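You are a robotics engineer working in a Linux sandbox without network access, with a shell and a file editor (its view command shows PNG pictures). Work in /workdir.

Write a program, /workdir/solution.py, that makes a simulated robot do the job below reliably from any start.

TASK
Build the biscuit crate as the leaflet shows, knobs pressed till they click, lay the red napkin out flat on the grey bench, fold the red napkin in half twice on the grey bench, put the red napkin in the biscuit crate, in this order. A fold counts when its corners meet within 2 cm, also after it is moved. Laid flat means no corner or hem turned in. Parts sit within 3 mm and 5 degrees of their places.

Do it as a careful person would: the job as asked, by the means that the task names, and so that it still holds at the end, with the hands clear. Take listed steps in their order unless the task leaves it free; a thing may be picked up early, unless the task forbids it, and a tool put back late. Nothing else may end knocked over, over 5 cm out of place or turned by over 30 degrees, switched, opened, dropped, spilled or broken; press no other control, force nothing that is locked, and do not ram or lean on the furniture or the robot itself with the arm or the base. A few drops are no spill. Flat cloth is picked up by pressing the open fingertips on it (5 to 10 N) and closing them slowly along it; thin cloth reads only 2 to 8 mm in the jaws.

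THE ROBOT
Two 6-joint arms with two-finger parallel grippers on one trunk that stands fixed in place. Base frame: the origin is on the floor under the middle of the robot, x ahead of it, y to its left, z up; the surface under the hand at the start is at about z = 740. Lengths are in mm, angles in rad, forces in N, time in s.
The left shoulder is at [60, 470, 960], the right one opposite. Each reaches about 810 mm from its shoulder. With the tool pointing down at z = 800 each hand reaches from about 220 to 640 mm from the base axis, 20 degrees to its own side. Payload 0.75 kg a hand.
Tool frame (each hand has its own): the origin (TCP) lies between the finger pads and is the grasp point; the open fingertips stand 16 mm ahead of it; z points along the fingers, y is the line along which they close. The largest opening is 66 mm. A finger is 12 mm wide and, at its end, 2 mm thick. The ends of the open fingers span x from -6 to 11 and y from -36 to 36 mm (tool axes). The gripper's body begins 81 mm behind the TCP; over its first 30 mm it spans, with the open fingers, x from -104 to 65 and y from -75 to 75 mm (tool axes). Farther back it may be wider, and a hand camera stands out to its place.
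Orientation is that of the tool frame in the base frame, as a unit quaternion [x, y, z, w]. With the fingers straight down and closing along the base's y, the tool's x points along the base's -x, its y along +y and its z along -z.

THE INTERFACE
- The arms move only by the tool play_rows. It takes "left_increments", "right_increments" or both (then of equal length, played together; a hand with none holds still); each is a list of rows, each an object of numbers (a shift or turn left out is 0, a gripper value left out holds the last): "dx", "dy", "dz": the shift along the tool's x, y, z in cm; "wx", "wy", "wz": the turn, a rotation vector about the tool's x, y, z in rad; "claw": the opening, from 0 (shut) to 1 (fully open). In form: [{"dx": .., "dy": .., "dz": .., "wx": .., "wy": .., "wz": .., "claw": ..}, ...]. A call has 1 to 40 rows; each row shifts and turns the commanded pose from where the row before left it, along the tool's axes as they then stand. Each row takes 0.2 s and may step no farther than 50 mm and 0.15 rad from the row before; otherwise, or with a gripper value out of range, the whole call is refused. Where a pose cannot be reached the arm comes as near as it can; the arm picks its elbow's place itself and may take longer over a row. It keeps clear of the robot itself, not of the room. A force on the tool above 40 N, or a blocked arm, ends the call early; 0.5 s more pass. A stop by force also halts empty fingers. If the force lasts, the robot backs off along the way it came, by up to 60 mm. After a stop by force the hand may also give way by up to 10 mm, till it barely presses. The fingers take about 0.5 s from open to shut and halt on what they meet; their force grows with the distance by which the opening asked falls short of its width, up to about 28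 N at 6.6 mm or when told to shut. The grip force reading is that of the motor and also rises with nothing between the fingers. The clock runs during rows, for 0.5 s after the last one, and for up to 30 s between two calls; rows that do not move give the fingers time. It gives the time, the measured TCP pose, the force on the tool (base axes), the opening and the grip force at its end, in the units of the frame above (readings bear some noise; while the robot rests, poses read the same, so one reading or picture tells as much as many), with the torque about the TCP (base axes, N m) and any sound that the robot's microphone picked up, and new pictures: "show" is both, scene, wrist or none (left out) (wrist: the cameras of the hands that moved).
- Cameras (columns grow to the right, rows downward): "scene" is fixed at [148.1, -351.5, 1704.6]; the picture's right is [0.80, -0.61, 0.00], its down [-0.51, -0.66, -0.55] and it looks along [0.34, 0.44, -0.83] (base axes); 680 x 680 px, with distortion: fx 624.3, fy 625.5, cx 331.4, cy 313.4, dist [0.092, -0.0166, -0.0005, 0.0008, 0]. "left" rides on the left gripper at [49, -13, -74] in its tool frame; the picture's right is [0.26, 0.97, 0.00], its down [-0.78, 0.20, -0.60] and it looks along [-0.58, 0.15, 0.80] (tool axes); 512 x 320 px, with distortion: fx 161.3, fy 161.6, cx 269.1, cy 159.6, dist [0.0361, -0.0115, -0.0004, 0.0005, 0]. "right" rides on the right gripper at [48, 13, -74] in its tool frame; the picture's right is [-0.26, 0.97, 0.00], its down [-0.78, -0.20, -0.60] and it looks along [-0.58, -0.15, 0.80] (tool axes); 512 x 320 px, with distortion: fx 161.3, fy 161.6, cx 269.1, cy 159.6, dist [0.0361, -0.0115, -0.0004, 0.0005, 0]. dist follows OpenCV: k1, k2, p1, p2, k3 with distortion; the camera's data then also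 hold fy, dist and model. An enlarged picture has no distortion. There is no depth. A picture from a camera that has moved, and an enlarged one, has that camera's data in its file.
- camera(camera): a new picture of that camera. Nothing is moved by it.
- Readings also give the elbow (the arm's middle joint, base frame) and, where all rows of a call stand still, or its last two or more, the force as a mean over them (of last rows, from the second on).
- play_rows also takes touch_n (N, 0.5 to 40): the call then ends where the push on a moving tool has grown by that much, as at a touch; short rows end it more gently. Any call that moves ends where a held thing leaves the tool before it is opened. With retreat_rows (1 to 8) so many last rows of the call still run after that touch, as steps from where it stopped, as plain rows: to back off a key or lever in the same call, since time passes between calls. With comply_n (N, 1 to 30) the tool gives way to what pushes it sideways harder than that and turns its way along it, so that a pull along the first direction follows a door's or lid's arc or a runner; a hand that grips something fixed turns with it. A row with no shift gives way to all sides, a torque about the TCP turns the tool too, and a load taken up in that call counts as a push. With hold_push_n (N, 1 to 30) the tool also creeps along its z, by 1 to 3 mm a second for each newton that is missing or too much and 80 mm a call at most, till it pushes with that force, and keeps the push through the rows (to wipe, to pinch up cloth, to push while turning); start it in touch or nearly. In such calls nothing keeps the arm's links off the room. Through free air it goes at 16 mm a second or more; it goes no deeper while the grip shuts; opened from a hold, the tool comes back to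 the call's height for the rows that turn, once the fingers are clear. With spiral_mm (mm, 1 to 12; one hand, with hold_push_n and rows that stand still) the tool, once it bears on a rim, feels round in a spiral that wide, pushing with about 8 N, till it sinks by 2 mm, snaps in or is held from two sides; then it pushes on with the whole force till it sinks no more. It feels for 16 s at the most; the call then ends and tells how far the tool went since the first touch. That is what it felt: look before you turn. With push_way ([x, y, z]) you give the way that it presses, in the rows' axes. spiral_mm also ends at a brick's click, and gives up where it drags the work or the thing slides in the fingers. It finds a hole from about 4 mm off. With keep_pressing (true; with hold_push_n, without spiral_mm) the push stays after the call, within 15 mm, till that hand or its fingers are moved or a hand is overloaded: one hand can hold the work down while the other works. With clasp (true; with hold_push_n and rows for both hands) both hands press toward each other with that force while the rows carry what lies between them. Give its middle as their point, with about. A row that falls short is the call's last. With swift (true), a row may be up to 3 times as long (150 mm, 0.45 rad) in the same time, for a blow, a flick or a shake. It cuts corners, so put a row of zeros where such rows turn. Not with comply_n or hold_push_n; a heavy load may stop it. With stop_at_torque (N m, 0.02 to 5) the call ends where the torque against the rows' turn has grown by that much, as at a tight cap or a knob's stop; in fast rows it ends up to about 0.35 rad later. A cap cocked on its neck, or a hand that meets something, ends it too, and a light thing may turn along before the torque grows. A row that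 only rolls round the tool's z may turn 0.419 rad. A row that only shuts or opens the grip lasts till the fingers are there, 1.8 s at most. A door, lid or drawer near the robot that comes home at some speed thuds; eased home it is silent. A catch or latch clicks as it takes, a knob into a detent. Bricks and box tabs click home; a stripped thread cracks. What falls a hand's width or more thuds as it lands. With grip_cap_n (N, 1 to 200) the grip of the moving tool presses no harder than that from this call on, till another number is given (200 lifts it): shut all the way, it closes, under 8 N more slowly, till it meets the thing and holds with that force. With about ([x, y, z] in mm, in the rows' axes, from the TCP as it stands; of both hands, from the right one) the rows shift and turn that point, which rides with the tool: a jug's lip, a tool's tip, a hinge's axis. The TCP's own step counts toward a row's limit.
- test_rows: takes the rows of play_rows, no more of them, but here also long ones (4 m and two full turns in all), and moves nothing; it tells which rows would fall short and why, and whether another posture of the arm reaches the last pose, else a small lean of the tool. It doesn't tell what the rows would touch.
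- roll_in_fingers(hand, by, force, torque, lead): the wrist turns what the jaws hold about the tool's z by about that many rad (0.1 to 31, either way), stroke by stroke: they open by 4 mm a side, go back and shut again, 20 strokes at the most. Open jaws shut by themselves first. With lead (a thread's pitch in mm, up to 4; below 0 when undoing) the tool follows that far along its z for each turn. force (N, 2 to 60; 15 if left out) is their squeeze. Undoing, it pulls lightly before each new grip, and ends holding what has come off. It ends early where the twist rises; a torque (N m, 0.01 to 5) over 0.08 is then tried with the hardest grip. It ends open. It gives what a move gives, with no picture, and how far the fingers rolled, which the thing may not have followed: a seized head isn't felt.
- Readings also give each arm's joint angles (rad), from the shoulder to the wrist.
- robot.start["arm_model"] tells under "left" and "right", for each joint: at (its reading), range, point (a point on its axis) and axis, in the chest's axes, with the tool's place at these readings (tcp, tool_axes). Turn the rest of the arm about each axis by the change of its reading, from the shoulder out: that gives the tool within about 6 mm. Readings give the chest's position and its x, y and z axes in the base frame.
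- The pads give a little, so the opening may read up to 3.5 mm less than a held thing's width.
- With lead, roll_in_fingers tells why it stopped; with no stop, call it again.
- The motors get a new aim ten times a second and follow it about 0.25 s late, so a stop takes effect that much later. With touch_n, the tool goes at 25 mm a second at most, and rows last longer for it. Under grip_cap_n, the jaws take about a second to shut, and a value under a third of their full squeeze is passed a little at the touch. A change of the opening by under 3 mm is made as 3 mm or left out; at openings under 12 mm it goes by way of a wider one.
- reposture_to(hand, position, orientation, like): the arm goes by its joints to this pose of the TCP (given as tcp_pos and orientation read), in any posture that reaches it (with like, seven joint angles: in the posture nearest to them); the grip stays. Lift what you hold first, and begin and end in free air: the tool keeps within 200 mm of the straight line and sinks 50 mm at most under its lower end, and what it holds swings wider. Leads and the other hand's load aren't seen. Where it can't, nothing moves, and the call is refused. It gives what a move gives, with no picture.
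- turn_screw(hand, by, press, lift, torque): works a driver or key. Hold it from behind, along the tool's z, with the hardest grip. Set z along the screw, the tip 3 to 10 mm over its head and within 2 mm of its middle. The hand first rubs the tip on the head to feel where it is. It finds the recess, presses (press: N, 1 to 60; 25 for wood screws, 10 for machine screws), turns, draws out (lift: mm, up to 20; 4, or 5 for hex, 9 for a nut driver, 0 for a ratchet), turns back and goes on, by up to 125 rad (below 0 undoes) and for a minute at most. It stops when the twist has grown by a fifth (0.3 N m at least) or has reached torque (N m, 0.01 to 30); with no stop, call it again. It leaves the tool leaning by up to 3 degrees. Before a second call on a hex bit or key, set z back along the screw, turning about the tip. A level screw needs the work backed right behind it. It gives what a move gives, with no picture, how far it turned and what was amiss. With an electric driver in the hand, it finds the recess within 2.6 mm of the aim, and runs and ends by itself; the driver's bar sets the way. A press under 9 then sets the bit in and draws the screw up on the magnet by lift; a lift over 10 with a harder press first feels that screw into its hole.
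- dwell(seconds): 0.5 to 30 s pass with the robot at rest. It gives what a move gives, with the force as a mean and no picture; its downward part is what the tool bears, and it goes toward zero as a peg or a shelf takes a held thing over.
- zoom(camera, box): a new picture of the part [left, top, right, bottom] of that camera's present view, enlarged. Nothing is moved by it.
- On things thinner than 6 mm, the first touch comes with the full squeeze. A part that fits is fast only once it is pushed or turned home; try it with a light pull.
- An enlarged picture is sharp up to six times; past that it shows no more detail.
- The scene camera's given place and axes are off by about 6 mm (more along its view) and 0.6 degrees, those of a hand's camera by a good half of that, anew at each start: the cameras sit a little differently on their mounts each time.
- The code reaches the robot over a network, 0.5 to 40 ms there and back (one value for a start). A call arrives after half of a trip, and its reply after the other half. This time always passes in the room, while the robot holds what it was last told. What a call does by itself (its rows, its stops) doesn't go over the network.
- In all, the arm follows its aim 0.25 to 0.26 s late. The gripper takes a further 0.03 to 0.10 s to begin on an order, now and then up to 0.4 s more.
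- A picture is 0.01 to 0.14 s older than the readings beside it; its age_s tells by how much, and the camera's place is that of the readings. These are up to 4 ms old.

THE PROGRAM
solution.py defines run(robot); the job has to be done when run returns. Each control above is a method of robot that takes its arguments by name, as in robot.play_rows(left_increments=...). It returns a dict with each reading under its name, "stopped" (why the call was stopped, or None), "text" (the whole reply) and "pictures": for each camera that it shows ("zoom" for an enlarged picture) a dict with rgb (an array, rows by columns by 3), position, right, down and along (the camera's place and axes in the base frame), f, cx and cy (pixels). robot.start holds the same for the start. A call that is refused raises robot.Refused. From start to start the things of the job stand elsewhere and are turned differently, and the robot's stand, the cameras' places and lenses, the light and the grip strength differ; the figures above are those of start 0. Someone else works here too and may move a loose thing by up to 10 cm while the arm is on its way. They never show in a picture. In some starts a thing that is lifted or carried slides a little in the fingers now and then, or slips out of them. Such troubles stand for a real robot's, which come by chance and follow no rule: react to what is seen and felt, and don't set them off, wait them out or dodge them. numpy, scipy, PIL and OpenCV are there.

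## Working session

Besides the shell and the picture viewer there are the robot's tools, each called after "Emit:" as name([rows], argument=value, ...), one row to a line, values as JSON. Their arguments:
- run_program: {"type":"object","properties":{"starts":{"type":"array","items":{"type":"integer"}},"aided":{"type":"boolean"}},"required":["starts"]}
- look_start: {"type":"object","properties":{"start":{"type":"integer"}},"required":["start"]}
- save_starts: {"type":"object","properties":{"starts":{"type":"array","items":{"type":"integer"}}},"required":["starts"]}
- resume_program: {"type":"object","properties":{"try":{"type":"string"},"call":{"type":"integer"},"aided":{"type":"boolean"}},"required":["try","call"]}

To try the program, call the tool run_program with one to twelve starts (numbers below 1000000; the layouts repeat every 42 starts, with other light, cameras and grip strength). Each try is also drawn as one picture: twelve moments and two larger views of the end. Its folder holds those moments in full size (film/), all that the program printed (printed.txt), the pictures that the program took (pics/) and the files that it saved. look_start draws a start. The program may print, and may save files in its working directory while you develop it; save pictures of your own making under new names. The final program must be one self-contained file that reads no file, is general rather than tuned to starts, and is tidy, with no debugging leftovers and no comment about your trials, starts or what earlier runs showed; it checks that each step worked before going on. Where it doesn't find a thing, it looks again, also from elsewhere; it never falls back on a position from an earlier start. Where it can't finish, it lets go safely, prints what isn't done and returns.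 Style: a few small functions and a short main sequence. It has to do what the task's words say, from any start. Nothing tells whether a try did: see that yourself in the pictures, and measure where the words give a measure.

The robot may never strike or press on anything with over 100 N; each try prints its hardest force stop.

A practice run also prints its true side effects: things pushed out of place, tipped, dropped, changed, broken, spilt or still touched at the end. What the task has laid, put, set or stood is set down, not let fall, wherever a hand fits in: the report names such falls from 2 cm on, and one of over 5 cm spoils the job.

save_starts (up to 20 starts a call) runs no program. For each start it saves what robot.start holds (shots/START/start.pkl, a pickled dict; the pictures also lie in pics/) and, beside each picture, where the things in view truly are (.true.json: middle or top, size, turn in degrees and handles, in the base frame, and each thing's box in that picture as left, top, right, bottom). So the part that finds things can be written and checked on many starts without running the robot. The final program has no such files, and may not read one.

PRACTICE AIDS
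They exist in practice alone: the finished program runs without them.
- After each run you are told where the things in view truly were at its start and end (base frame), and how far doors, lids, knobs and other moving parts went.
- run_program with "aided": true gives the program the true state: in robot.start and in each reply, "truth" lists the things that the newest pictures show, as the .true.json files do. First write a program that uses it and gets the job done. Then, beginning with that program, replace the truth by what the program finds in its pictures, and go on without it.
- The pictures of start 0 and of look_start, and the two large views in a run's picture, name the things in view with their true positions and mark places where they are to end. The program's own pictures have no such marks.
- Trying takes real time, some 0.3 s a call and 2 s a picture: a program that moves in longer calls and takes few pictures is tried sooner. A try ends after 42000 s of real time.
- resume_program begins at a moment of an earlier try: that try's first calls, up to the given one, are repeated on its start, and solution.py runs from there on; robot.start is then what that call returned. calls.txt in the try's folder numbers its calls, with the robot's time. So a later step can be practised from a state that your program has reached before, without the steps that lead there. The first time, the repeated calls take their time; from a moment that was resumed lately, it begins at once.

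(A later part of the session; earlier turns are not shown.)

```bash
cd /workdir; cat lib/j_crate.py lib/h_cell.py
```

```text
# ---------------------------------------------------------------- sides and rails

CRATE_AT = frame([398, 72, BENCH], turn(Z, -3))      # where the left arm reaches all of the crate
CARRY = BENCH + 165                                  # with the tool this high, what it carries clears the crate


def strain(q):
    """How awkward a posture is: near a joint's end, with the elbow stretched, or with the wrist straight."""
    room = np.minimum(q - LIMITS[:, 0], LIMITS[:, 1] - q)
    straight = np.interp(abs(q[4]), [0, 0.25, 0.5], [20, 1.5, 0])
    return 10 * np.maximum(0.25 - room, 0).sum() + 3 * max(1.0 - q[2], 0) + straight + 0.5 * (q[4] < 0) + 0.1 * abs(q[5])


def column(arm, T, top):
    """The strain of going straight down to T from the height top, and the posture up there."""
    start = arm.posture(T)
    postures = None if start is None else arm.postures(line(T, shifted(T, (top - T[2, 3]) * Z), step=45), start)
    return (np.inf, None) if postures is None else (max(map(strain, [start] + postures)), postures[-1])


def swing_over(arm, T, top):
    cost, q = column(arm, T, top)
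    if q is None:
        raise Failed(f"the {arm.side} arm cannot reach {T[:3, 3].round()}")
    arm.swing(shifted(T, (top - T[2, 3]) * Z), q)


def grip_height(part):
    return 32.0 if part.shape is RAIL else part.shape.corners[:, 2].max() - 14


def wall_holds(part):
    """The ways to hold a side or a rail in its middle, leaning along it, each with a cost."""
    return [((lean / 18) ** 2, frame(grip_height(part) * Z, turn(Y, lean) @ pointing_down(flip)) @ frame(-3 * X))
            for flip in (0, 180) for lean in range(-40, 41, 5)]


def cheapest(arm, ways):
    """Of ways (cost, tool pose at the start, at the end, ...), the one that is easiest for the arm."""
    def effort(way):
        (a, first), (b, last) = (column(arm, T, max(CARRY, T[2, 3] + 50)) for T in way[1:3])
        return way[0] + a + b + (0.3 * np.abs(first - last).max() if np.isfinite(a + b) else 0)
    cost, best = min(((effort(way), way) for way in ways), key=lambda pair: pair[0])
    log('plan', cost, best[0])
    if not np.isfinite(cost):
        raise Failed(f"a part of the crate is out of the {arm.side} arm's reach")
    return best


def watch_from(cell, bearing, off=25.0):
    """Turns a hand's camera on the crate: the left one from the left, else the right one."""
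    cell.watcher = cell.left if bearing > 0 else cell.right
    middle = cell.base.T[:3, 3] + 40 * Z
    views = (400, bearing, 36), (450, bearing, 55), (560, bearing, 40), (620, heading(cell.watcher.shoulder - middle), 36)
    poses = [aimed(cell.watcher, middle, *view, off=off) for view in views]
    cell.watcher.swing(next((T for T in poses if cell.watcher.posture(T) is not None), poses[0]))


def best_fit(cell, views, part, starts, shift, tilt, enough=1.0):
    """Fits a part from each of some poses till one fit is good enough, and keeps the best."""
    fits = []
    for T in starts:
        part.expect(T, shift, tilt)
        cell.place_crate(cell.base.T)
        cell.fit([(picture, Guess(eye.T, None, 0.7, 0.12)) for picture, eye in views], [part], (14,) + NEAR)
        fits.append((part.share, part.T))
        if part.share > enough:
            break
    log('   best fit', [round(f[0], 2) for f in fits])
    share, part.T = max(fits, key=lambda pair: pair[0])
    return share


def find_crate(cell):
    """Checks that the crate is where it was, and looks for it if it is not."""
    base, arm = cell.base, cell.watcher
    for attempt in range(4):
        before, views = base.T, cell.views([base.corners], cell.arms if attempt > 1 else [arm], scene=attempt > 0)
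        starts = [shifted(before, step) for step in block((0, -14, 14), (0, -14, 14), [0])]
        share = best_fit(cell, views, base, starts, (8, 8, 0), (0, 0, 3), 0.6)
        log('crate', attempt, share, deg(gap(before, base.T))[[0, 1, 5]])
        if share > 0.4 - 0.04 * attempt:
            return cell.place_crate(base.T)
        cell.place_crate(before)
        picture, eye = (arm.camera.shoot(), arm.eye(arm.joints)) if attempt == 1 else (cell.scene.shoot(), cell.scene_eye)
        search(picture, eye, [base, *cell.built], 140, range(-45, 45, 3))
    raise Failed("the crate is not to be seen")


def crate_holds(cell):
    """Where the crate, as far as it is built, can be held to draw it along."""
    if not cell.built:
        return [(0, frame([-PITCH, y, 45], pointing_down(yaw))) for y in (-PITCH, PITCH) for yaw in (0, 90, -90)]
    tops = {tuple(place[:2, 3]): (part, place) for part, place in cell.built.items() if part.shape is not KNOB}
    return [(cost, place @ hold) for part, place in tops.values() for cost, hold in wall_holds(part)]


def move_crate(cell, arm, goal, within):
    """Draws the crate over the bench while the other hand watches, going past the goal by as much as it lags."""
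    base, bearing = cell.base, -110 if arm is cell.left else 100
    arrived = lambda: np.all(np.abs(gap(base.T, goal)[[0, 1, 5]]) < [within, within, within / 90])
    park(arm)
    watch_from(cell, bearing)
    find_crate(cell)
    for _ in range(5):
        log('move', deg(gap(base.T, goal))[[0, 1, 5]])
        if arrived():
            return
        hold = cheapest(arm, [(cost, base.T @ hold, goal @ hold, hold) for cost, hold in crate_holds(cell)])[3]
        swing_over(arm, base.T @ hold, CARRY + 15)
        arm.move(shifted(base.T @ hold, 60 * Z), width=46, rest=1)
        before = base.T
        find_crate(cell)
        if np.linalg.norm(gap(before, base.T)[:3]) < 8:
            arm.move(base.T @ hold, step=8, rest=1)
            arm.grip(0, 4)
            rep(arm, 'post')
            for _ in range(4):
                if arrived() or arm.width < 3:
                    break
                start, step = arm.goal @ inv(hold), gap(base.T, goal) * [1, 1, 0, 0, 0, 1]
                arm.play([T @ hold for T in line(start, nudged(start, step), step=np.clip(np.linalg.norm(step) / 30, 5, 10))])
                cell.place_crate(frame((arm.pose @ inv(hold))[:3, 3] * [1, 1, 0] + BENCH * Z, goal[:3, :3]))
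                if np.linalg.norm(step) > 150:
                    watch_from(cell, bearing)
                find_crate(cell)
                log('  dragged', deg(gap(base.T, goal))[[0, 1, 5]], arm.force)
            arm.relax()
            arm.grip(46)
        arm.rise(CARRY + 15)
        find_crate(cell)
    raise Failed("the crate does not come to where it is needed")


def keep_in_reach(cell):
    """Draws the crate back if it has been moved."""
    if np.any(np.abs(gap(cell.base.T, CRATE_AT)[[0, 1, 5]]) > [30, 30, 0.25]):
        move_crate(cell, cell.left, CRATE_AT, 9)


def take_part(cell, part, hold, opening):
    """Lifts a side or a rail off the board. Gives the tool's pose on it."""
    arm = cell.left
    swing_over(arm, part.T @ hold, CARRY)
    arm.move(shifted(part.T @ hold, 60 * Z), width=opening, rest=1)
    arm.settle()
    part.expect(part.T, (3, 3, 0), (0.2, 0, 1))
    views = cell.views([part.corners], [arm], scene=False)
    cell.fit(views, [part])
    draw('take', views, [part], cell.things)
    log('take', part.share, deg(gap(part.prior, part.T)))
    if part.share < 0.2:
        part.T = part.prior
        raise Failed("a side or a rail is not where it was")
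    arm.move(shifted(part.T @ hold, 40 * Z), part.T @ hold, step=8, rest=1)
    arm.grip(0, 4)
    rep(arm, 'shut')
    hold = inv(part.T) @ arm.pose
    hold[1, 3] = 0
    arm.rise(arm.goal[2, 3] + 25, 6)
    arm.rise(CARRY + 25)
    rep(arm, 'lifted')
    check_grip(arm)
    return hold


def check_grip(arm):
    arm.read(arm.robot.dwell(seconds=0.5))
    if arm.width < 2.5:
        raise Failed("a part has slipped out of the fingers")


def find_part(cell, part, places):
    """Looks for a side or a rail that has been moved or has fallen: at each of some places, and then round them."""
    arm, alike = cell.left, [thing for thing in cell.things if thing is not part and thing.shape.colour == part.shape.colour]
    for T, wide in [(T, wide) for wide in (False, True) for T in places]:
        arm.swing(aimed(arm, T[:3, 3], 330, heading(arm.shoulder - T[:3, 3]), 62))
        arm.grip(OPENING, 1)
        views, starts = cell.views([T[:3, 3] + block(*[np.multiply([-1, 1], 140 + 90 * wide)] * 2, [20])], [arm]), []
        for tilt in (0, 30, -30) + (90, -90) * wide:
            part.T = T @ frame(R=turn(X, tilt))
            if wide:
                search(views[1][0], views[1][1].T, [part], 130, range(-90, 90, 5), alike)
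            starts += [part.T] + [part.T @ frame(20 * Z, turn(Y, slant)) for slant in (-11, 0, 11) if not wide and not tilt]
        share = best_fit(cell, views, part, starts, 8, (12, 4, 4), 0.55)
        draw('find', views, [part], cell.things)
        log('find part', share, part.T[:3, 3], part.T[:3, 2])
        if share > 0.3:
            return
    raise Failed("a side or a rail is not to be seen")


def watch_part(cell, part, hold):
    """Looks at the part in the left hand and at the crate. Gives the tool's pose on the part."""
    arm, base = cell.left, cell.base
    check_grip(arm)
    part.T = arm.pose @ inv(hold)
    ends = [apply(part.T, block([x - 25, x + 25], [-20, 20], [-50, 40])) for x in (-105, 105)]
    views = cell.views(ends + [np.vstack([part.corners, base.corners])], [cell.right], scene=False)
    fit_both = lambda: cell.fit(views, [part.expect(part.T, (4, 1, 4), (0.7, 3, 0.7)), base.expect(base.T, (3, 3, 0), (0, 0, 1))])
    fit_both()
    if part.share < 0.4:                 # it may have slid in the fingers
        slides = [frame(hold[:3, 3] - down * Z, turn(Y, twist)) @ frame(-hold[:3, 3]) for down in (0, 12, 22) for twist in (0, -12, 12, -24, 24)]
        if best_fit(cell, views, part, [part.prior @ slide for slide in slides], (6, 1, 6), (0.7, 5, 0.7), 0.5) < 0.2:
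            part.T = arm.pose @ inv(hold)
        fit_both()
    cell.place_crate(base.T)
    if base.share < 0.25:
        find_crate(cell)
    draw('watch', views, [part, base], cell.things)
    log('  watch', part.share, base.share, 'part', deg(gap(part.prior, part.T)), 'base', deg(gap(base.prior, base.T))[[0, 1, 5]], 'err', gap(arm.goal, arm.pose)[:3], 'F', arm.force)
    return inv(part.T) @ arm.pose


def misfit(part, seat):
    """How far each end of a side or a rail is from its place, in the place's axes."""
    ends = np.array([-PITCH * X, PITCH * X])
    return apply(inv(seat) @ part.T, ends) - ends


def wiggle(arm, radius, twist):
    T = arm.goal
    circles = [np.r_[radius * min(1, a / 540) * level(a), 0, 0, twist * np.sin(np.radians(0.6 * a))] for a in range(0, 1080, 45)]
    arm.play([nudged(T, step) for step in circles] + [T, T], lead=False)


def fit_part(cell, part, place, bearing):
    """Takes a side or a rail from the board and lowers it into its place (given in the base's frame)."""
    arm = cell.left
    opening, entry = (28, PEG_TOP - POST_TOP) if part.shape is RAIL else (20, POST_TOP - FLOOR)
    places = (place, place @ frame(R=turn(Z, 180)))
    if part.T[2, 2] < 0.7:
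        raise Failed("a side or a rail has fallen over")
    keep_in_reach(cell)
    hold, place = cheapest(arm, [(cost, part.T @ hold, cell.base.T @ p @ hold, hold, p) for cost, hold in wall_holds(part) for p in places])[3:]
    hold = take_part(cell, part, hold, opening)
    watch_from(cell, bearing)
    over = lambda up: shifted(cell.base.T @ place @ hold, up * Z)
    highest = lambda: misfit(part, cell.base.T @ place)[:, 2].max()
    pegs = PEG_TOP - place[2, 3]
    swing_over(arm, over(0), max(CARRY, over(pegs + 35)[2, 3]))
    for _ in range(8):
        for up, step in ((pegs + 24, 8), (entry + 6, 4)):
            arm.move(over(max(arm.goal[2, 3] - over(0)[2, 3] - 5, pegs + 9)), over(up), step=step, rest=1)
            arm.settle()
            hold = watch_part(cell, part, hold)
            log('   misfit', up, misfit(part, cell.base.T @ place).ravel())
        arm.move(over(entry + 4), over(entry - 10), step=2, rest=2)
        hold = watch_part(cell, part, hold)
        log('   misfit in', misfit(part, cell.base.T @ place).ravel())
        if highest() > entry - 4.5:
            wiggle(arm, 2.5, 0.01)
            hold = watch_part(cell, part, hold)
            log('   misfit wiggled', misfit(part, cell.base.T @ place).ravel())
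        if highest() <= entry - 4.5:
            arm.move(over(entry - 13), over(-4), step=4, rest=2)
            hold = watch_part(cell, part, hold)
            log('   misfit down', misfit(part, cell.base.T @ place).ravel())
            if highest() < 2.5:
                break
        arm.rise(over(pegs + 35)[2, 3], 6)
    else:
        raise Failed("a side or a rail does not go into its place")
    arm.relax(1)
    arm.grip(opening + 4)
    arm.rise(CARRY)
    cell.built[part] = place
    cell.place_crate(cell.base.T)


def build_walls(cell, parts):
    green, cream, red, other_green, rail, other_rail = parts
    for part, x, y in ((cream, 1, 0), (red, -1, 0), (green, 0, 1), (other_green, 0, -1), (rail, 0, 1), (other_rail, 0, -1)):
        log('== part', part.shape.colour, x, y)
        place = frame([x * PITCH, y * PITCH, POST_TOP if part.shape is RAIL else FLOOR], turn(Z, 90 * x))
        haunts = part.T, cell.base.T @ place
        persist(cell, lambda _: fit_part(cell, part, place, -70 if x < 0 else -110), 4, lambda _: find_part(cell, part, haunts))


# ---------------------------------------------------------------- looking

CLOSE = (3, 1.5, 0.8, 0.6)               # how far (mm) the rounds of a fit look for an edge
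NEAR = (8, 5) + CLOSE
FAR = (30, 20, 12) + NEAR
PATIENCE = 7000.0                        # seconds after which nothing is begun anew


class Cell:
    """The robot, and what is known of the things on the bench."""

    def __init__(self, robot):
        self.robot = robot
        self.arms = self.left, self.right = Arm(robot, "left"), Arm(robot, "right")
        self.scene = Camera(robot, "scene")
        self.scene_eye = self.scene.first.eye
        self.things, self.base, self.rack = [], None, None
        self.watcher = self.right        # the arm whose camera is on the crate
        self.chance = np.random.default_rng(0)     # varies the way of a renewed attempt
        self.missed = []                 # places where the napkin has just not been got hold of
        self.layings = 0                 # how often in a row the open napkin has been laid out anew
        self.unpressed = None            # a knob that is on its peg but not yet pressed home
        self.bench_end = -np.inf         # where the bench ends on the right, once that has been seen
        self.built = {}                  # the parts on the base, each with its place in the base's frame

    def has_time(self, overtime=0.0):
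        return max(arm.clock for arm in self.arms) < PATIENCE + overtime

    def other(self, arm):
        return self.left if arm is self.right else self.right

    def place_crate(self, T):
        self.base.T = T
        for part, place in self.built.items():
            part.T = T @ place

    def views(self, regions, arms=(), scene=True, trust=1.0):
        """Enlarged pictures of each region (a set of points), each with a Guess of its camera."""
        views = []
        if scene:
            eye = Guess(self.scene_eye, None, 0.3 * trust, 0.02 * trust)
            views += [(self.scene.shoot(self.scene.box_round(points, eye.T)), eye) for points in regions]
        for arm in arms:
            pictures = [arm.camera.shoot(arm.camera.box_round(points, arm.eye(arm.joints))) for points in regions]
            eye = Guess(arm.eye(arm.joints_of(pictures[len(pictures) // 2])), None, trust, 0.15 * trust)
            views += [(picture, eye) for picture in pictures]
        return views

    def fit(self, views, things, reaches=NEAR):
        fit(views, things, [t for t in self.things if t not in things], reaches)


def aimed(arm, target, distance, bearing, elevation, roll=0.0, off=25.0):
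    """The tool pose from which the hand's camera sees the target clear of the fingers."""
    sight = -(np.cos(np.radians(elevation)) * level(bearing) + np.sin(np.radians(elevation)) * Z)
    right = unit(np.cross(Z, sight))
    axes = np.column_stack([right, np.cross(sight, right), sight]) @ turn(Z, roll) @ turn(X, -off)
    return frame(target - distance * sight, axes) @ inv(arm.mount)


def park(*arms):
    for arm in arms:
        T = frame([250, 470 if arm.side == "left" else -450, 1020], pointing_down())
        if not np.allclose(arm.goal, T):
            arm.swing(T)


def clear_view(cell, middle):
    """Takes the hands to where they hide least of a place from the scene camera."""
    arm, eye = cell.right, cell.scene_eye[:3, 3]
    sights = unit(np.r_[middle[:2], BENCH] + block(*[np.linspace(-210, 210, 11)] * 2, [0]) - eye)

    def hidden(T):
        body = arm.bones(arm.posture(T)).reshape(-1, 3) - eye
        return np.mean(np.linalg.norm(np.cross(sights[:, None], body), axis=-1).min(1) < 65)

    park(*cell.arms)
    rest = min(arm.goal, frame([230, -620, 950], pointing_down(-40)), frame([760, -450, 930], pointing_down(0, 50)), key=hidden)
    if rest is not arm.goal:
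        arm.swing(rest)


def anchor(cell):
    """Shifts and turns all that has been measured, so that the shoulders come out where they truly are."""
    known = [arm for arm in cell.arms if len(arm.sightings) > 3]
    for _ in range(3 * bool(known)):
        true, found = (np.array([arm.shoulder + k * arm.errors[6:9] for arm in known]) * [1, 1, 0] for k in (0, 1))
        T = frame(true.mean(0), turn(Z, heading(true[0] - true[-1]) - heading(found[0] - found[-1]))) @ frame(-found.mean(0))
        cell.scene_eye = T @ cell.scene_eye
        for thing in cell.things:
            thing.T = T @ thing.T
        for arm in cell.arms:
            arm.sightings = [(q, T @ eye, weights) for q, eye, weights in arm.sightings]
            arm.work_out_errors()


def calibrate(cell, arm):
    """Finds the errors of an arm's readings by looking at the crate's base from several sides."""
    base, side = cell.base, 1 if arm.side == "left" else -1
    for distance, turned, elevation, roll in ((300, 0, 55, 0), (260, 35, 65, 50), (300, -30, 45, -40), (240, 20, 80, -50),
                                              (360, 30, 40, 10), (260, -15, 60, 60), (330, 0, 70, 0)):
        target = base.T[:3, 3] + 30 * Z
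        T = aimed(arm, target, distance, heading(arm.shoulder - target) + side * turned, elevation, side * roll)
        if arm.posture(T) is None:
            continue
        arm.swing(T)
        arm.grip(OPENING, 1)
        base.expect(base.T)
        picture = arm.camera.shoot()
        eye = Guess(arm.eye(arm.joints_of(picture)))
        for _ in range(2 if len(arm.sightings) > 1 else 8):
            cell.fit([(picture, eye.expect(eye.T, 10, 4))], [base], (30,) + FAR)
        pictures = [arm.camera.shoot(arm.camera.box_round(apply(base.T, block(xs, ys, [0, 80])), eye.T, 0))
                    for xs in ((-140, -40), (40, 140)) for ys in ((-140, -40), (40, 140))]
        cell.fit([(picture, eye) for picture in pictures], [base], CLOSE)
        log('cal', arm.side, base.matched, base.seen, gap(eye.prior, eye.T)[:3], np.degrees(gap(eye.prior, eye.T)[3:]))
        if base.share > 0.45:
            arm.learn(arm.joints_of(pictures[2]), eye)
    anchor(cell)
    log('errors', np.degrees(arm.errors[:6]), arm.errors[6:12])
```

```bash
cd /workdir; cat lib/g_arm.py lib/f_parts.py
```

```text
# ---------------------------------------------------------------- arms

UPPER, FOREARM, HAND, ELBOW_OFFSET = 305.85, 300.0, 199.8, 0.196
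FLANGE = np.array([[0.0, 0, 1], [0, 1, 0], [-1, 0, 0]])
LIMITS = np.array([[-2.9, 2.9], [-1.7, 1.19], [0.5, 2.9], [-2.9, 2.9], [-1.65, 2.05], [-2.9, 2.9]])
SLACK = 10.0
EASY = np.array([0, 0, 0, 0, 1.0, 0])
STIFFNESS = np.array([200, 200, 200, 60, 60, 60]) * 1e3      # N mm / rad
HAND_BOXES = (((-26, 26), (-79, 79), (-98, -70)), ((20, 69), (-35, 35), (-95, -64)),      # the hand's body in tool axes, with a margin
              ((-122, -22), (-28, 28), (-140, -88)), ((-45, 45), (-45, 45), (-250, -98)))
HAND_CORNERS = np.vstack([block(*box) for box in HAND_BOXES])
HAND_BALLS = np.array([[-87, 0, -116, 41], [-2, -26, -75, 62], [-2, 26, -75, 62], [41, 0, -86, 36], [0, 0, -172, 53]])


def links(q):
    """Elbow, wrist and tool pose at the joint angles q, from the shoulder."""
    waist = rotation(q[0] * Z)
    fore = waist @ rotation((q[1] + q[2] - np.pi / 2) * Y) @ rotation(q[3] * X)
    R = fore @ rotation(q[4] * Y) @ rotation(q[5] * X) @ FLANGE
    elbow = UPPER * waist @ [np.sin(q[1] + ELBOW_OFFSET), 0, np.cos(q[1] + ELBOW_OFFSET)]
    wrist = elbow + FOREARM * fore[:, 0]
    return elbow, wrist, frame(wrist + HAND * R[:, 2], R)


def angles(T, near):
    """Joint angles for a tool pose (from the shoulder), the wrist's as near as can be to `near`."""
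    w = T[:3, 3] - HAND * T[:3, 2]
    span = np.linalg.norm(w)
    bend = np.arccos(np.clip((span ** 2 - UPPER ** 2 - FOREARM ** 2) / (2 * UPPER * FOREARM), -1, 1))
    q = [np.arctan2(w[1], w[0]),
         np.arccos(w[2] / span) - np.arctan2(FOREARM * np.sin(bend), UPPER + FOREARM * np.cos(bend)) - ELBOW_OFFSET,
         bend + ELBOW_OFFSET]
    rest = (rotation(q[0] * Z) @ rotation((q[1] + q[2] - np.pi / 2) * Y)).T @ T[:3, :3] @ FLANGE.T
    a, b, c = np.arctan2(rest[1, 0], -rest[2, 0]), np.arccos(np.clip(rest[0, 0], -1, 1)), np.arctan2(rest[0, 1], rest[0, 2])
    wrists = [near[3:] + wrap(np.array(v) - near[3:], 2 * np.pi) for v in ((a, b, c), (a + np.pi, -b, c + np.pi))]
    return np.r_[q, min(wrists, key=lambda v: np.abs(v - near[3:]) @ [1, 1, 0.3])]


def off_trunk(q):
    """How far the hand, as balls (middle and radius), stays from the trunk and from the foot of its arm."""
    x, y, z = apply(links(q)[2], HAND_BALLS[:, :3]).T
    outside = (x - 109, z + 135), (np.hypot(x, y) - 103, z + 81), (np.hypot(x, y) - 74, z + 37)
    return (np.linalg.norm(np.maximum(outside, 0), axis=1) - HAND_BALLS[:, 3]).min()


def between_hands(A, B):
    """How far two hands, as balls, stay from each other."""
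    a, b = (apply(T, HAND_BALLS[:, :3]) for T in (A, B))
    return (np.linalg.norm(a[:, None] - b, axis=-1) - HAND_BALLS[:, 3] - HAND_BALLS[:, 3:]).min()


def lags(q):
    """How far friction and weight hold each joint back while its reading rises, and while it falls."""
    lifting = 0.65 + 0.004 * np.hypot(*links(q)[1][:2])
    return np.radians([[-0.12, 0.25, 0.0, -0.15, -0.25, -0.15], [0.12, lifting, 0.7, 0.15, 0.25, 0.15]])


def line(start, *stops, step=25.0):
    """Poses along straight lines from the start through the stops."""
    path = [start]
    for T in stops:
        A, d = path[-1], gap(path[-1], T)
        n = int(np.ceil(max(np.linalg.norm(d[:3]) / step, np.linalg.norm(d[3:]) / min(0.1, step / 150), 0.5)))
        path += [nudged(A, d * (i + 1) / n) for i in range(n)]
    return path[1:]


def stop_in(reply):
    """Why a call ended early, if it did."""
    return reply["stopped"] or ("out of reach" if "out of reach" in reply["text"] else None)


class Arm:
    """One arm. pose is where the tool truly is, goal where it was last sent, aim what the motors were told for that."""

    def __init__(self, robot, side):
        self.robot, self.side, self.camera = robot, side, Camera(robot, side)
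        self.signs = np.array([-1, 1, 1, -1, 1, -1]) if side == "left" else np.ones(6)
        self.shoulder = np.add(robot.start["chest position"], robot.start["arm_model"][side]["point"][1])
        self.errors = np.zeros(15)       # of the joints' zeros, of the shoulder's place, and of the camera's mount
        self.sightings, self.clicks = [], 0
        self.read(robot.start)
        self.goal, self.q, self.aim, self.way = self.pose, self.joints, self.told(self.joints), np.ones(6)
        self.at, self.trim = self.joints, np.zeros(6)
        self.inner = 1                   # which finger, by the tool's y, is on the side of the cloth that the hand holds
        self.wall = 618.0                # the room's left wall lies beyond this
        self.mount = inv(self.aim) @ self.camera.first.eye

    def read(self, reply):
        get = lambda name: np.array(reply[f"{self.side}_{name}"], float)
        told = frame(get("tcp_pos") - self.shoulder, Rotation.from_quat(get("orientation")).as_matrix())
        self.joints = angles(told, np.delete(get("joint angles"), 2) * self.signs)
        self.width, self.squeeze = float(get("width")), float(get("grasp_force"))
        self.force = get("wrist_force") #D
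        self.stopped, self.clock = stop_in(reply), reply["clock"]
        self.clicks += any(line.startswith("heard") and ("snap" in line or "click" in line) for line in reply["text"].splitlines())

    @property
    def pose(self):
        return self.forward(self.joints, self.errors)

    def bones(self, q):
        """Points along the upper arm, its crook, the forearm and the hand."""
        elbow, wrist, tool = links(q)
        ends = [0 * Z, UPPER * rotation(q[0] * Z) @ rotation(q[1] * Y) @ Z, elbow, wrist, tool[:3, 3]]
        return np.linspace(ends[:-1], ends[1:], 16, axis=1) + self.shoulder

    def told(self, q):
        return shifted(links(q)[2], self.shoulder)

    def forward(self, q, errors):
        return shifted(links(q + errors[:6])[2], self.shoulder + errors[6:9])

    def posture(self, T, near=EASY, slack=0.0):
        """The joint readings at which the tool truly is at T; None where it is out of reach.
        Plans keep a margin, of which a move may use some (slack, mm) for its corrections."""
        q = angles(shifted(T, -self.shoulder - self.errors[6:9]), near) - self.errors[:6]
        x, y, z = apply(T, HAND_CORNERS).T
        by_shelf, by_leaflet = (x > 550) & (y < -540 - slack), (y > -190) & (z < 1020) & (x > 655 + slack + 0.45 * (z - BENCH))
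        clear = y.max() < self.wall + slack and not np.any(by_shelf | by_leaflet)
        within = np.all(np.abs(q - LIMITS.mean(1)) < np.ptp(LIMITS, axis=1) / 2 + 0.012 * slack)
        return q if clear and within and (x.min() > 220 or off_trunk(q) > 6 - 2 * slack) else None

    def postures(self, path, q, slack=0.0):
        """The joint readings along a path that begins next to q; None where the arm cannot follow it."""
        found = [q]
        for T in path:
            found.append(self.posture(T, found[-1], slack))
            if found[-1] is None or np.abs(found[-1] - found[-2]).max() > 0.6:
                return None
        return found[1:]

    # the camera on the hand

    def joints_of(self, picture):
        return angles(shifted(picture.eye @ inv(self.mount), -self.shoulder), self.joints)

    def eye(self, q, errors=None):
        errors = self.errors if errors is None else errors
        return self.forward(q, errors) @ nudged(self.mount, errors[9:])

    def learn(self, q, eye):
        """Takes in where the camera was found to be at these joint readings."""
        noise = eye.doubt + np.diag(np.repeat([0.3, 0.001], 3)) ** 2
        self.sightings.append((q, eye.T, np.linalg.cholesky(np.linalg.inv(noise)).T))
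        self.work_out_errors()

    def work_out_errors(self):
        usual = np.r_[np.radians([1, 0.7, 0.7, 3, 3, 3]), 5, 5, 3, 4, 4, 4, np.radians([0.35] * 3)]
        misses = lambda x: np.concatenate([x] + [w @ gap(self.eye(q, x * usual), T) for q, T, w in self.sightings])
        self.errors = least_squares(misses, self.errors / usual, loss="soft_l1", f_scale=3).x * usual
        self.goal = self.forward(self.q, self.errors)

    # moving

    def aim_for(self, q, lead=True):
        """What to tell the motors for these readings."""
        if lead:
            moves = np.abs(q - self.at) > 0.0015
            self.way, self.at = np.where(moves, np.sign(q - self.at), self.way), np.where(moves, q, self.at)
        self.q = q
        return self.told(q - np.where(self.way > 0, *lags(q)) + self.trim)

    def aims(self, path, lead):
        postures = self.postures(path, self.q, SLACK)
        if postures is None:
            raise Failed(f"the {self.side} arm cannot reach {path[-1][:3, 3].round()}")
        return [self.aim] + [self.aim_for(q, lead) for q in postures]

    def took(self, reply, path, aims):
        """Notes a reply. After a stop the aim is about where the tool is."""
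        self.read(reply)
        self.goal, self.aim = path[-1], aims[-1]
        if self.stopped:
            self.goal, self.q, self.aim, self.trim = self.pose, self.joints, self.told(self.joints - lags(self.joints).mean(0)), np.zeros(6)
        self.at = np.where(np.abs(self.joints - self.at) > 0.009, self.joints, self.at)

    def play(self, path, width=None, lead=True, **options):
        return play({self: path}, width, lead, **options)

    def move(self, *stops, step=25.0, rest=0, **options):
        path = line(self.goal, *stops, step=step)
        return self.play(path + path[-1:] * rest, **options)

    def grip(self, width, rows=3, **options):
        self.play([self.goal] * rows, width, **options)

    def settle(self):
        """Reads the arm anew, and from now on allows for what its joints have fallen short by."""
        self.read(self.robot.dwell(seconds=0.5))
        self.trim += 0.5 * np.clip(self.q - self.joints, -0.008, 0.008)

    def relax(self, rows=2):
        """Stops pushing on whatever the tool touches."""
        self.play(line(self.goal, self.pose, step=6) + [self.pose] * rows, lead=False)

    def leaning(self, force):
        """The aim at which the tool, which rests on something, pushes on it with this force."""
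        slopes = np.array([gap(links(self.q)[2], links(self.q + 1e-4 * d)[2])[:3] / 1e-4 for d in np.eye(6)])
        self.trim = slopes @ force / STIFFNESS
        return self.aim_for(self.q, False)

    def lean_on(self, force):
        aims = [self.aim] + line(self.aim, self.leaning(force), step=2.5)
        return send({self: [self.goal]}, {self: aims + aims[-1:]})

    def rise(self, height, step=25.0):
        """Goes straight up as far as the arm can, and the rest of the way by raising its upper arm."""
        path = [self.goal] + line(self.goal, shifted(self.goal, max(height - self.goal[2, 3], 0) * Z), step=step)
        while len(path) > 1 and self.postures(path, self.q, SLACK) is None:
            path.pop()
        q = (self.postures(path, self.q, SLACK) or [self.q])[-1]
        while path[-1][2, 3] < height - 3 and q[1] > LIMITS[1, 0]:
            q = q - [0, step / 600, 0, 0, 0, 0]
            path.append(self.forward(q, self.errors))
        self.play(path[1:] or path)

    def off_wall(self, T, q):
        """A pose next to T with room for the hand to turn, and its posture; None if T has that room."""
        short = max(T[1, 3], (T[:3, 3] - HAND * T[:3, 2])[1]) + 135 - self.wall
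        postures = self.postures(line(T, shifted(T, -short * Y)), q) if short > 0 else None
        return postures and (shifted(T, -short * Y), postures[-1])

    def swing(self, T, q=None):
        """Goes to T by the joints, through free air."""
        q = self.posture(T) if q is None else q
        if q is None:
            raise Failed(f"the {self.side} arm cannot reach {T[:3, 3].round()}")
        leaving, coming = self.off_wall(self.goal, self.q), self.off_wall(T, q)
        if leaving:
            self.move(leaving[0])
        self.reposture(*(coming or (T, q)))
        if coming:
            self.move(T)

    def raised(self, q):
        """The present posture and another, with the upper arm raised so far that no part of the hand dips on the way between them."""
        ends = np.array([self.q, q])
        tips = np.array([apply(self.told(end), TIP * Z)[2] for end in ends])
        floor = min(*tips, BENCH + 165) - 18
        for _ in range(10):
            lowest = min(apply(self.told(between), np.vstack([HAND_CORNERS, TIP * Z]))[:, 2].min() for between in np.linspace(*ends, 9))
            higher = ends - np.outer(tips < floor + 90, [0, 0.025, 0, 0, 0, 0])
            if lowest > floor or any(self.posture(self.forward(end, self.errors), end, SLACK) is None for end in higher):
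                break
            ends = higher
        return ends

    def reposture(self, T, q):
        """One move by the joints. Where the robot finds no way at once, the wrist is turned high over the bench."""
        first, last = self.raised(q)
        if (first - self.q).any() or (last - q).any(): log('   raised', self.side, 100 * (self.q - first)[1], 100 * (q - last)[1]) #D
        high = lambda posture: np.r_[0.6 * self.signs[0], -0.1, 1.9, posture[3:]]
        self.by_rows(first)
        if not (self.by_joints(last) or self.by_joints(high(first)) and self.by_rows(high(last)) and self.by_joints(last)):
            raise Failed(f"the {self.side} arm finds no way to {T[:3, 3].round()}")
        if not self.stopped:
            self.by_rows(q)

    def by_rows(self, q):
        count = int(np.ceil(np.abs(q - self.q) @ [20, 20, 15, 6, 9, 4]))
        return not count or self.play([self.forward(between, self.errors) for between in np.linspace(self.q, q, count + 1)[1:]])

    def by_joints(self, q):
        before, self.trim = (self.q, self.at, self.way), np.zeros(6)
        T, aim = self.forward(q, self.errors), self.aim_for(q)
        try:
            self.took(self.robot.reposture_to(
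                hand=self.side, position=aim[:3, 3].tolist(), orientation=Rotation.from_matrix(aim[:3, :3]).as_quat().tolist(),
                like=np.insert(q * self.signs, 2, 0).tolist()), [T], [aim])
        except self.robot.Refused as reason:
            log('   REFUSED swing', self.side, self.joints, q, str(reason)[:90])
            self.q, self.at, self.way = before
            return False
        return True


def play(paths, width=None, lead=True, **options):
    """Plays a path for one arm, or equally long ones for both. True if it ran to its end."""
    return send(paths, {arm: arm.aims(path, lead) for arm, path in paths.items()}, width, **options)


def send(paths, aims, width=None, jaws=None, **options):
    count = len(next(iter(aims.values()))) - 1
    rows = {arm: [] for arm in paths}
    for i, opening in enumerate(np.broadcast_to(width, count)):
        steps = {arm: gap(poses[i], poses[i + 1]) for arm, poses in aims.items()}
        parts = int(max(max(np.linalg.norm(d[:3]) / 48, np.linalg.norm(d[3:]) / 0.145) for d in steps.values())) + 1
        for (arm, d), k in itertools.product(steps.items(), range(parts)):
            axes = nudged(aims[arm][i], d * k / parts)[:3, :3]
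            row = dict(zip(("dx", "dy", "dz", "wx", "wy", "wz"), (np.r_[d[:3] @ axes / 10, d[3:] @ axes] / parts).round(7).tolist()))
            rows[arm].append(row if opening is None or jaws is not None and arm not in jaws else dict(row, claw=float(opening) / OPENING))
    first = next(iter(paths))
    for i in range(0, len(rows[first]), 40):
        reply = first.robot.play_rows(**{arm.side + "_increments": rows[arm][i:i + 40] for arm in paths}, **options)
        if stop_in(reply):
            break
    for arm, path in paths.items():
        arm.took(reply, path, aims[arm])
    return not stop_in(reply)


# ---------------------------------------------------------------- the parts of the crate

FLOOR, POST_TOP, PEG_TOP, PITCH = 8.0, 58.6, 77.6, 115.0     # heights over the bench; grooves and pegs lie at +-PITCH


def base_shape():
    plate = np.vstack([block([-125.5, 125.5], [-125.5, 125.5], [0, FLOOR]), block([-126, 126], [-126, 126], [0.5, 7.5])])
    ribs = [slab([(a, FLOOR), (b, FLOOR), (a, POST_TOP - 4), (b, POST_TOP - 4), (a + 1.5, POST_TOP), (b - 1.5, POST_TOP)],
                 [104, 110]) for a, b in ((104, 111.6), (118.4, 126))]
    post = [block([110, 126], [110, 126], [FLOOR, POST_TOP]), *ribs, *(rib[:, [1, 0, 2]] for rib in ribs),
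            lathe([(3.9, POST_TOP), (3.9, PEG_TOP - 3), (2.8, PEG_TOP)], (PITCH, PITCH))]
    return Shape("wood", [plate] + [solid @ turn(Z, 90 * k).T for k in range(4) for solid in post])


def side_shape(colour):
    arch = slab([(90 * np.cos(a), 50 + 22 * np.sin(a)) for a in np.linspace(0, np.pi, 25)], [-3, 3])
    return Shape(colour, [block([-109, 109], [-3, 3], [0, 50])] + [arch] * (colour == "cream"))


def rail_shape():
    leg = [(46.8, 8), (37.3, 8), (37.3, 32)] + [(35.5 + 11.3 * np.cos(a), 30.7 + 11.3 * np.sin(a)) for a in np.linspace(0, np.pi / 2, 5)]
    solids = [block([-126, 126], [-11, 11], [0, 8]), block([-37.5, 37.5], [-6, 6], [32, 42])]
    return Shape("brown", solids + [slab([(s * x, z) for x, z in leg], [-6, 6]) for s in (1, -1)],
                 holes=[(np.array([s * PITCH, 0, 8]), 4.35) for s in (1, -1)])


BASE, RAIL = base_shape(), rail_shape()
RED, CREAM, GREEN = map(side_shape, ("red", "cream", "green"))
KNOB = Shape("red", [lathe([(8.8, 0), (8.8, 10.7)]), lathe([(8.8, 10.7), (11, 15.4), (11, 20), (7.8, 26), (3, 28)])])
BULB = np.array([0, 0, 17.7])            # the middle of a knob's head
RACK = Shape("grey", [block([-121, 121], [-68, 68], [0, 11.5])])
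BOARD = Shape("grey", [block([-185, 135], [-75, 150], [-8, 0]), block([-100, 100], [75, 150], [0, 12])]
              + [lathe([(3, 0), (3, 8)], (-165, 37.5 + y), 8) for y in (-80, -27, 27, 80)], spacing=50)
```

```bash
cd /workdir; cat lib/n_flat.py; cat strip.py
```

```text
# ---------------------------------------------------------------- laying the napkin flat

MIDDLE = np.array([450, 0, BENCH + 1])   # where the napkin is laid out and folded
SPAN = SIDE - 2 * DEPTH + 2              # how far apart the hands are when they hold the two ends of a hem


def by_corner(T):
    """The places on a corner's two hems where it can be taken, each with the heading into the cloth."""
    return [(apply(T, (DEPTH - 1) * hem), heading(T[:3, :3] @ inward)) for hem, inward in ((X, Y), (Y, X))]


def hardship(cell, arm, hem, inners=(1, -1)):
    return footing(cell, arm, hem[0] + (DEPTH / 2 - 7) * level(hem[1]), hem[1], DEPTH + 16, inners)[0]


def take_best(cell, offers, depth=DEPTH):
    """Of offers (cost, arm, place on the napkin's edge), takes the one that is easiest. Gives the arm, or None."""
    offers = sorted(((cost + cell.chance.uniform(0, 0.7) + 5 * sum(np.linalg.norm(hem[0] - spot) < 25 for spot in cell.missed), arm, hem)
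                     for cost, arm, hem in offers), key=lambda offer: offer[0])
    rated = [(cost + hardship(cell, arm, hem), arm, hem) for cost, arm, hem in offers[:24]]
    cost, arm, hem = min(rated, key=lambda offer: offer[0], default=(np.inf, None, None))
    log('take best', cost, arm and arm.side, hem)
    if cost < 9:
        taken = scoop(cell, {arm: hem}, depth) and got_hold(arm)
        cell.missed = [] if taken else cell.missed[-3:] + [hem[0]]
        return arm if taken else None


def corner_offers(corners, arms):
    return [(50 * max(differs - 0.13, 0), arm, hem) for differs, T in corners for hem in by_corner(T) for arm in arms]


def rim_offers(look, arms, away_from):
    """Places on the napkin's outline: the cheapest are those on a hem, far from a given point."""
    rim = look.rim()
    far = np.array([np.linalg.norm(point - away_from) for point, _, _ in rim])
    return [(4.5 - 2 * hemlike + (far.max() - d) / 30, arm, (point, inward)) for (point, inward, hemlike), d in zip(rim, far) for arm in arms]


def side_offers(look, tail, arm):
    """Places on the outline of the trailed napkin, about a third of a hem's length from its end."""
    for point, inward, hemlike in look.rim():
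        far = np.linalg.norm(point - tail)
        if 80 < far < 150:
            yield abs(far - 112) / 25 + 4 * (1 - hemlike), arm, (point, inward)


def trail(arm, start, end, twist=0.0):
    """Lifts the napkin till it hangs free from one hand, and lowers it on a slope from one place to another,
    so that its lowest corner lies open behind."""
    start, end, now = np.r_[start, BENCH], np.r_[end, BENCH], stance_of(arm)
    x, y, facing = min(now[0], 590), now[1], now[5] + 90 * arm.inner
    stops = [x, max(y, -400), BENCH + 200], [x, max(y, -380), BENCH + 445], [x, max(y, min(start[1], -190)), BENCH + 445]
    stances = [holding(arm, stop, facing) for stop in stops]
    arm.inner, inward = -side_of(arm), heading(start - end) + twist
    glide({arm: stances + [holding(arm, start + 445 * Z, inward)]}, 22, 5)
    nap(arm.robot, 'hung')
    glide({arm: [holding(arm, start + k * (end - start) + up * Z, inward) for k, up in ((0.25, 385), (0.6, 270), (1, 120))]})


def put_aside(cell):
    """Sees to it that the napkin is out of the crate's way, at the far right of the bench."""
    for _ in range(8):
        look = find_napkin(cell, (480, -270))
        nap(cell.robot, 'aside')
        log('in lane', np.sum(look.points[:, 0] < 535) * DOT ** 2, look.area)
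        if np.sum(look.points[:, 0] < 535) * DOT ** 2 < 300:
            return
        arm = take_best(cell, corner_offers(look.corners(), [cell.right]) + rim_offers(look, [cell.right], look.points.mean(0)))
        if arm:
            trail(arm, (632, -215), (640, -410))
            let_go(arm)
    raise Failed("the napkin is in the crate's way")


def abreast(cell):
    """How each hand's inner finger has to point for the hands to stand side by side without twisting what they hold."""
    turned = wrap(90 - heading(stance_of(cell.left) - stance_of(cell.right)))
    return {arm: np.clip(stance_of(arm)[5] + turned + 44 * side_of(arm), -146, 146) - 44 * side_of(arm) + 90 * arm.inner for arm in cell.arms}


def hands_apart(cell):
    return np.linalg.norm((stance_of(cell.left) - stance_of(cell.right))[:3])


def draw_out(cell, span, unsure=None):
    """Hangs the napkin from both hands in front of the bench, and draws it on to the bench over the edge, which wipes it open.
    A hand that may have either hem of its corner is turned toward the other hand."""
    inwards = {arm: -75 * side_of(arm) if arm is unsure else inward for arm, inward in abreast(cell).items()}
    route = lambda *stops: {arm: [holding(arm, [x, side_of(arm) * span / 2, BENCH + up], inward) for x, up in stops] for arm, inward in inwards.items()}
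    log('lay out', span, [round(wrap(v)) for v in inwards.values()])
    back_off(cell.arms, 130)
    glide(route((380, 345), (210, 345)), 24, 2)
    nap(cell.robot, 'hang2')
    glide(route((210, 150), (260, 80)), 18)
    glide(route((400, 45), (540, 34), (602, 24)))


def lay_out(cell, span=SPAN, unsure=None):
    draw_out(cell, span, unsure)
    roll_out(cell.arms, 0, 24, 32)


def by_the_tail(cell, other):
    """With the hem beside the opposite corner in the other hand, the napkin hangs with a neighbouring corner lowest.
    Drawn out, it shows that corner, and the other hand takes it. False if no corner lies open there."""
    log('span')
    draw_out(cell, min(hands_apart(cell) + 8, 300))
    nap(cell.robot, 'tri')
    let_go(other)
    for _ in range(2):
        look = look_over(cell, other, (400, 0))
        apex = look.points[np.argmin(look.points[:, 0])]
        near = [(differs, T) for differs, T in look.corners() if T[0, 3] < min(apex[0] + 45, 450)]
        log('apex', apex, [(round(d, 2), T[:2, 3].round()) for d, T in near])
        if take_best(cell, corner_offers(near, [other]) + (rim_offers(look, [other], apex + 400 * X) if apex[0] < 410 else [])):
            return True
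    return False


def next_corner(cell, holder):
    """With one corner in a hand, trails the napkin over the bench and gets a neighbouring corner into the other hand.
    Where the first hand turns out to hold no corner, the other takes over by the trailing end. Gives the hand that was first, or None."""
    for _ in range(7):
        other, side = cell.other(holder), side_of(holder)
        park(other)
        trail(holder, (320, -150 * side), (575, 205 * side), cell.chance.uniform(-40, 40))
        nap(cell.robot, 'kite')
        look, head = look_over(cell, other, (420, -20 * side), 210), stance_of(holder)[:3] * [1, 1, 0] + BENCH * Z
        if look.area < 0.1 * SIDE ** 2 or np.linalg.norm(look.points - head, axis=1).min() > 130:
            break
        tail = look.points[np.argmax((look.points - head) @ [-0.6, -0.8 * side, 0])]
        length, corners = np.linalg.norm(tail - head), [(c, np.linalg.norm(c[1][:3, 3] - head)) for c in look.corners()]
        flanks = [c for c, far in corners if c[0] < 0.165 and 170 < far < min(length - 70, 275)]
        log('KITE', length, tail, [(round(c[0], 2), round(far)) for c, far in corners], 'flanks', len(flanks), 'hems', 1)
        if length <= 335:
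            offers = corner_offers([c for c, far in corners if far > 170], [other]) + rim_offers(look, [other], head + 100 * Z)
            if not any(take_best(cell, offers) for _ in range(2)):
                break
            let_go(holder)
            holder = other
        elif take_best(cell, corner_offers(flanks, [other])) or take_best(cell, side_offers(look, tail, other)) and by_the_tail(cell, other):
            return holder
    let_go(holder)


def pluck_up(cell, look, floor=0.0):
    """Pinches the napkin somewhere well inside its outline. Gives the arm, or None."""
    inside = MAP[cv2.erode(np.uint8(look.mask), disc(22)) > 0]
    spot = cell.chance.choice(inside if len(inside) else look.points)
    arm = cell.left if spot[1] > 0 else cell.right
    return arm if pluck(cell, arm, spot, floor) and got_hold(arm) else None


def hem_hold(cell, arm, inner, look, corners, end, toward, inward):
    """Where a hand takes a hem by one end: next to a corner that lies open, or else well away from it.
    Gives a cost, whether it is next to the corner, and the place."""
    outline = look.outline()
    ways = [(4.0, False, (outline[np.argmin(np.linalg.norm(outline - end - 80 * unit(toward - end), axis=1))], inward))]
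    for differs, T in corners:
        if np.linalg.norm(T[:3, 3] - end) < 50 and abs(wrap(heading(T[:, 0]) - inward, 90)) < 25:
            ways += [(25 * max(differs - 0.12, 0) + abs(wrap(hold[1] - inward)) / 90, True, hold) for hold in by_corner(T)]
    return min(((cost + hardship(cell, arm, hold, [inner]), at_corner, hold) for cost, at_corner, hold in ways), key=lambda way: way[0])


def lay_anew(cell, look):
    """Takes a napkin that lies fairly open by its near or its far hem, and lays it out again."""
    box, corners, offers = look.box(), look.corners(), []
    for ends, inners in itertools.product((box[[3, 0]], box[[2, 1]]), ((-1, 1), (1, 1), (-1, -1))):
        inward = heading(box.mean(0) - ends.mean(0))
        costs, at_corners, holds = zip(*(hem_hold(cell, arm, inner, look, corners, *pair, inward)
                                         for arm, inner, pair in zip(cell.arms, inners, (ends, ends[::-1]))))
        if np.linalg.norm(holds[0][0] - holds[1][0]) > (218 if sum(inners) else 166):
            offers.append((sum(costs) + cell.chance.uniform(0, 2), all(at_corners), holds, inners))
    cost, by_corners, holds, inners = min(offers, key=lambda offer: offer[0], default=(np.inf, False, None, None))
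    log('take hem', cost, by_corners, holds, inners, [round(o[0], 1) for o in offers], [(round(d, 2), T[:2, 3].round()) for d, T in corners])
    if cost < 16 and scoop(cell, dict(zip(cell.arms, holds)), inners=dict(zip(cell.arms, inners))) and got_hold(*cell.arms):
        lay_out(cell, SPAN if by_corners else hands_apart(cell) + 6)


def open_up(cell, look):
    """Gets two neighbouring corners of a crumpled or folded napkin into the hands, and lays it out."""
    holder = take_best(cell, corner_offers(look.corners(), cell.arms) + rim_offers(look, cell.arms, look.points.mean(0)))
    holder = holder or pluck_up(cell, look)
    holder = holder and next_corner(cell, holder)
    if holder:
        lay_out(cell, unsure=holder)


def in_place(corners):
    """Whether the napkin lies about square to the robot, where both hands can take it by the middle."""
    return np.all(np.abs(corners.mean(0) - MIDDLE)[:2] < 40) and abs(heading(corners[1] - corners[0])) < 14


def smooth(cell, corners):
    """Strokes the corners of the open napkin down, two at a time."""
    for pair in (corners[[3, 0]], corners[[2, 1]]):
        stances = {}
        for arm, corner in zip(cell.arms, pair):
            _, stance, arm.inner = footing(cell, arm, corner, heading(corners.mean(0) - corner), 0)
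            stances.update({} if stance is None else {arm: stance})
        if stances:
            stroke(stances)


def best_look(cell, near):
    """A look at the napkin. Where it lies open but some squares are not to be seen, the left hand's camera looks too."""
    looks = [find_napkin(cell, near)]
    if 40 < len(looks[0].squares()) < 64:
        looks.append(look_over(cell, cell.left, looks[0].points.mean(0), 260))
        park(cell.left)
    return max(looks, key=lambda look: len(look.squares()))


def lay_flat(cell):
    """Works on the napkin, however it lies, till it is flat. Gives its corners."""
    near = (520, -150)
    while cell.has_time(0.1 * PATIENCE):
        look, near = best_look(cell, near), MIDDLE
        nap(cell.robot, 'round')
        if len(look.squares()) > 61 and in_place(look.box()):
            lies_flat(look) #D
            smooth(cell, look.box())
            look = best_look(cell, MIDDLE)
            nap(cell.robot, 'smooth')
            if lies_flat(look) and in_place(look.box()):
                checkpoint(cell, 'flat')
                return look.box()
        cell.layings = (cell.layings + 1) % 6 if look.area > 0.62 * SIDE ** 2 else 0
        (lay_anew if cell.layings else open_up)(cell, look)
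    raise Failed("the napkin is not laid flat")
"""Builds the final file from lib/, leaving out the development lines."""
import ast, glob, re, sys
src = ''.join(open(f).read() for f in sorted(glob.glob('/workdir/lib/[a-z]_*.py')))
DEV = {'log', 'draw', 'draw_look', 'rep', 'nap', 'gaps', 'peek', 'snap', 'checkpoint', 'zoomed'}
drop = set()
for node in ast.walk(ast.parse(src)):
    if isinstance(node, ast.Expr) and isinstance(node.value, ast.Call) and getattr(node.value.func, 'id', '') in DEV:
        drop |= set(range(node.lineno, node.end_lineno + 1))
out = ''.join(l for i, l in enumerate(src.splitlines(True), 1) if i not in drop and not l.rstrip().endswith('#D'))
ast.parse(out)
open(sys.argv[1], 'w').write(out)
print(len(out.splitlines()), 'lines; left over:', re.findall(r'\b(?:%s|P|CLOCK|ORACLE|Spy|deg)[(\[.]' % '|'.join(DEV), out))
```

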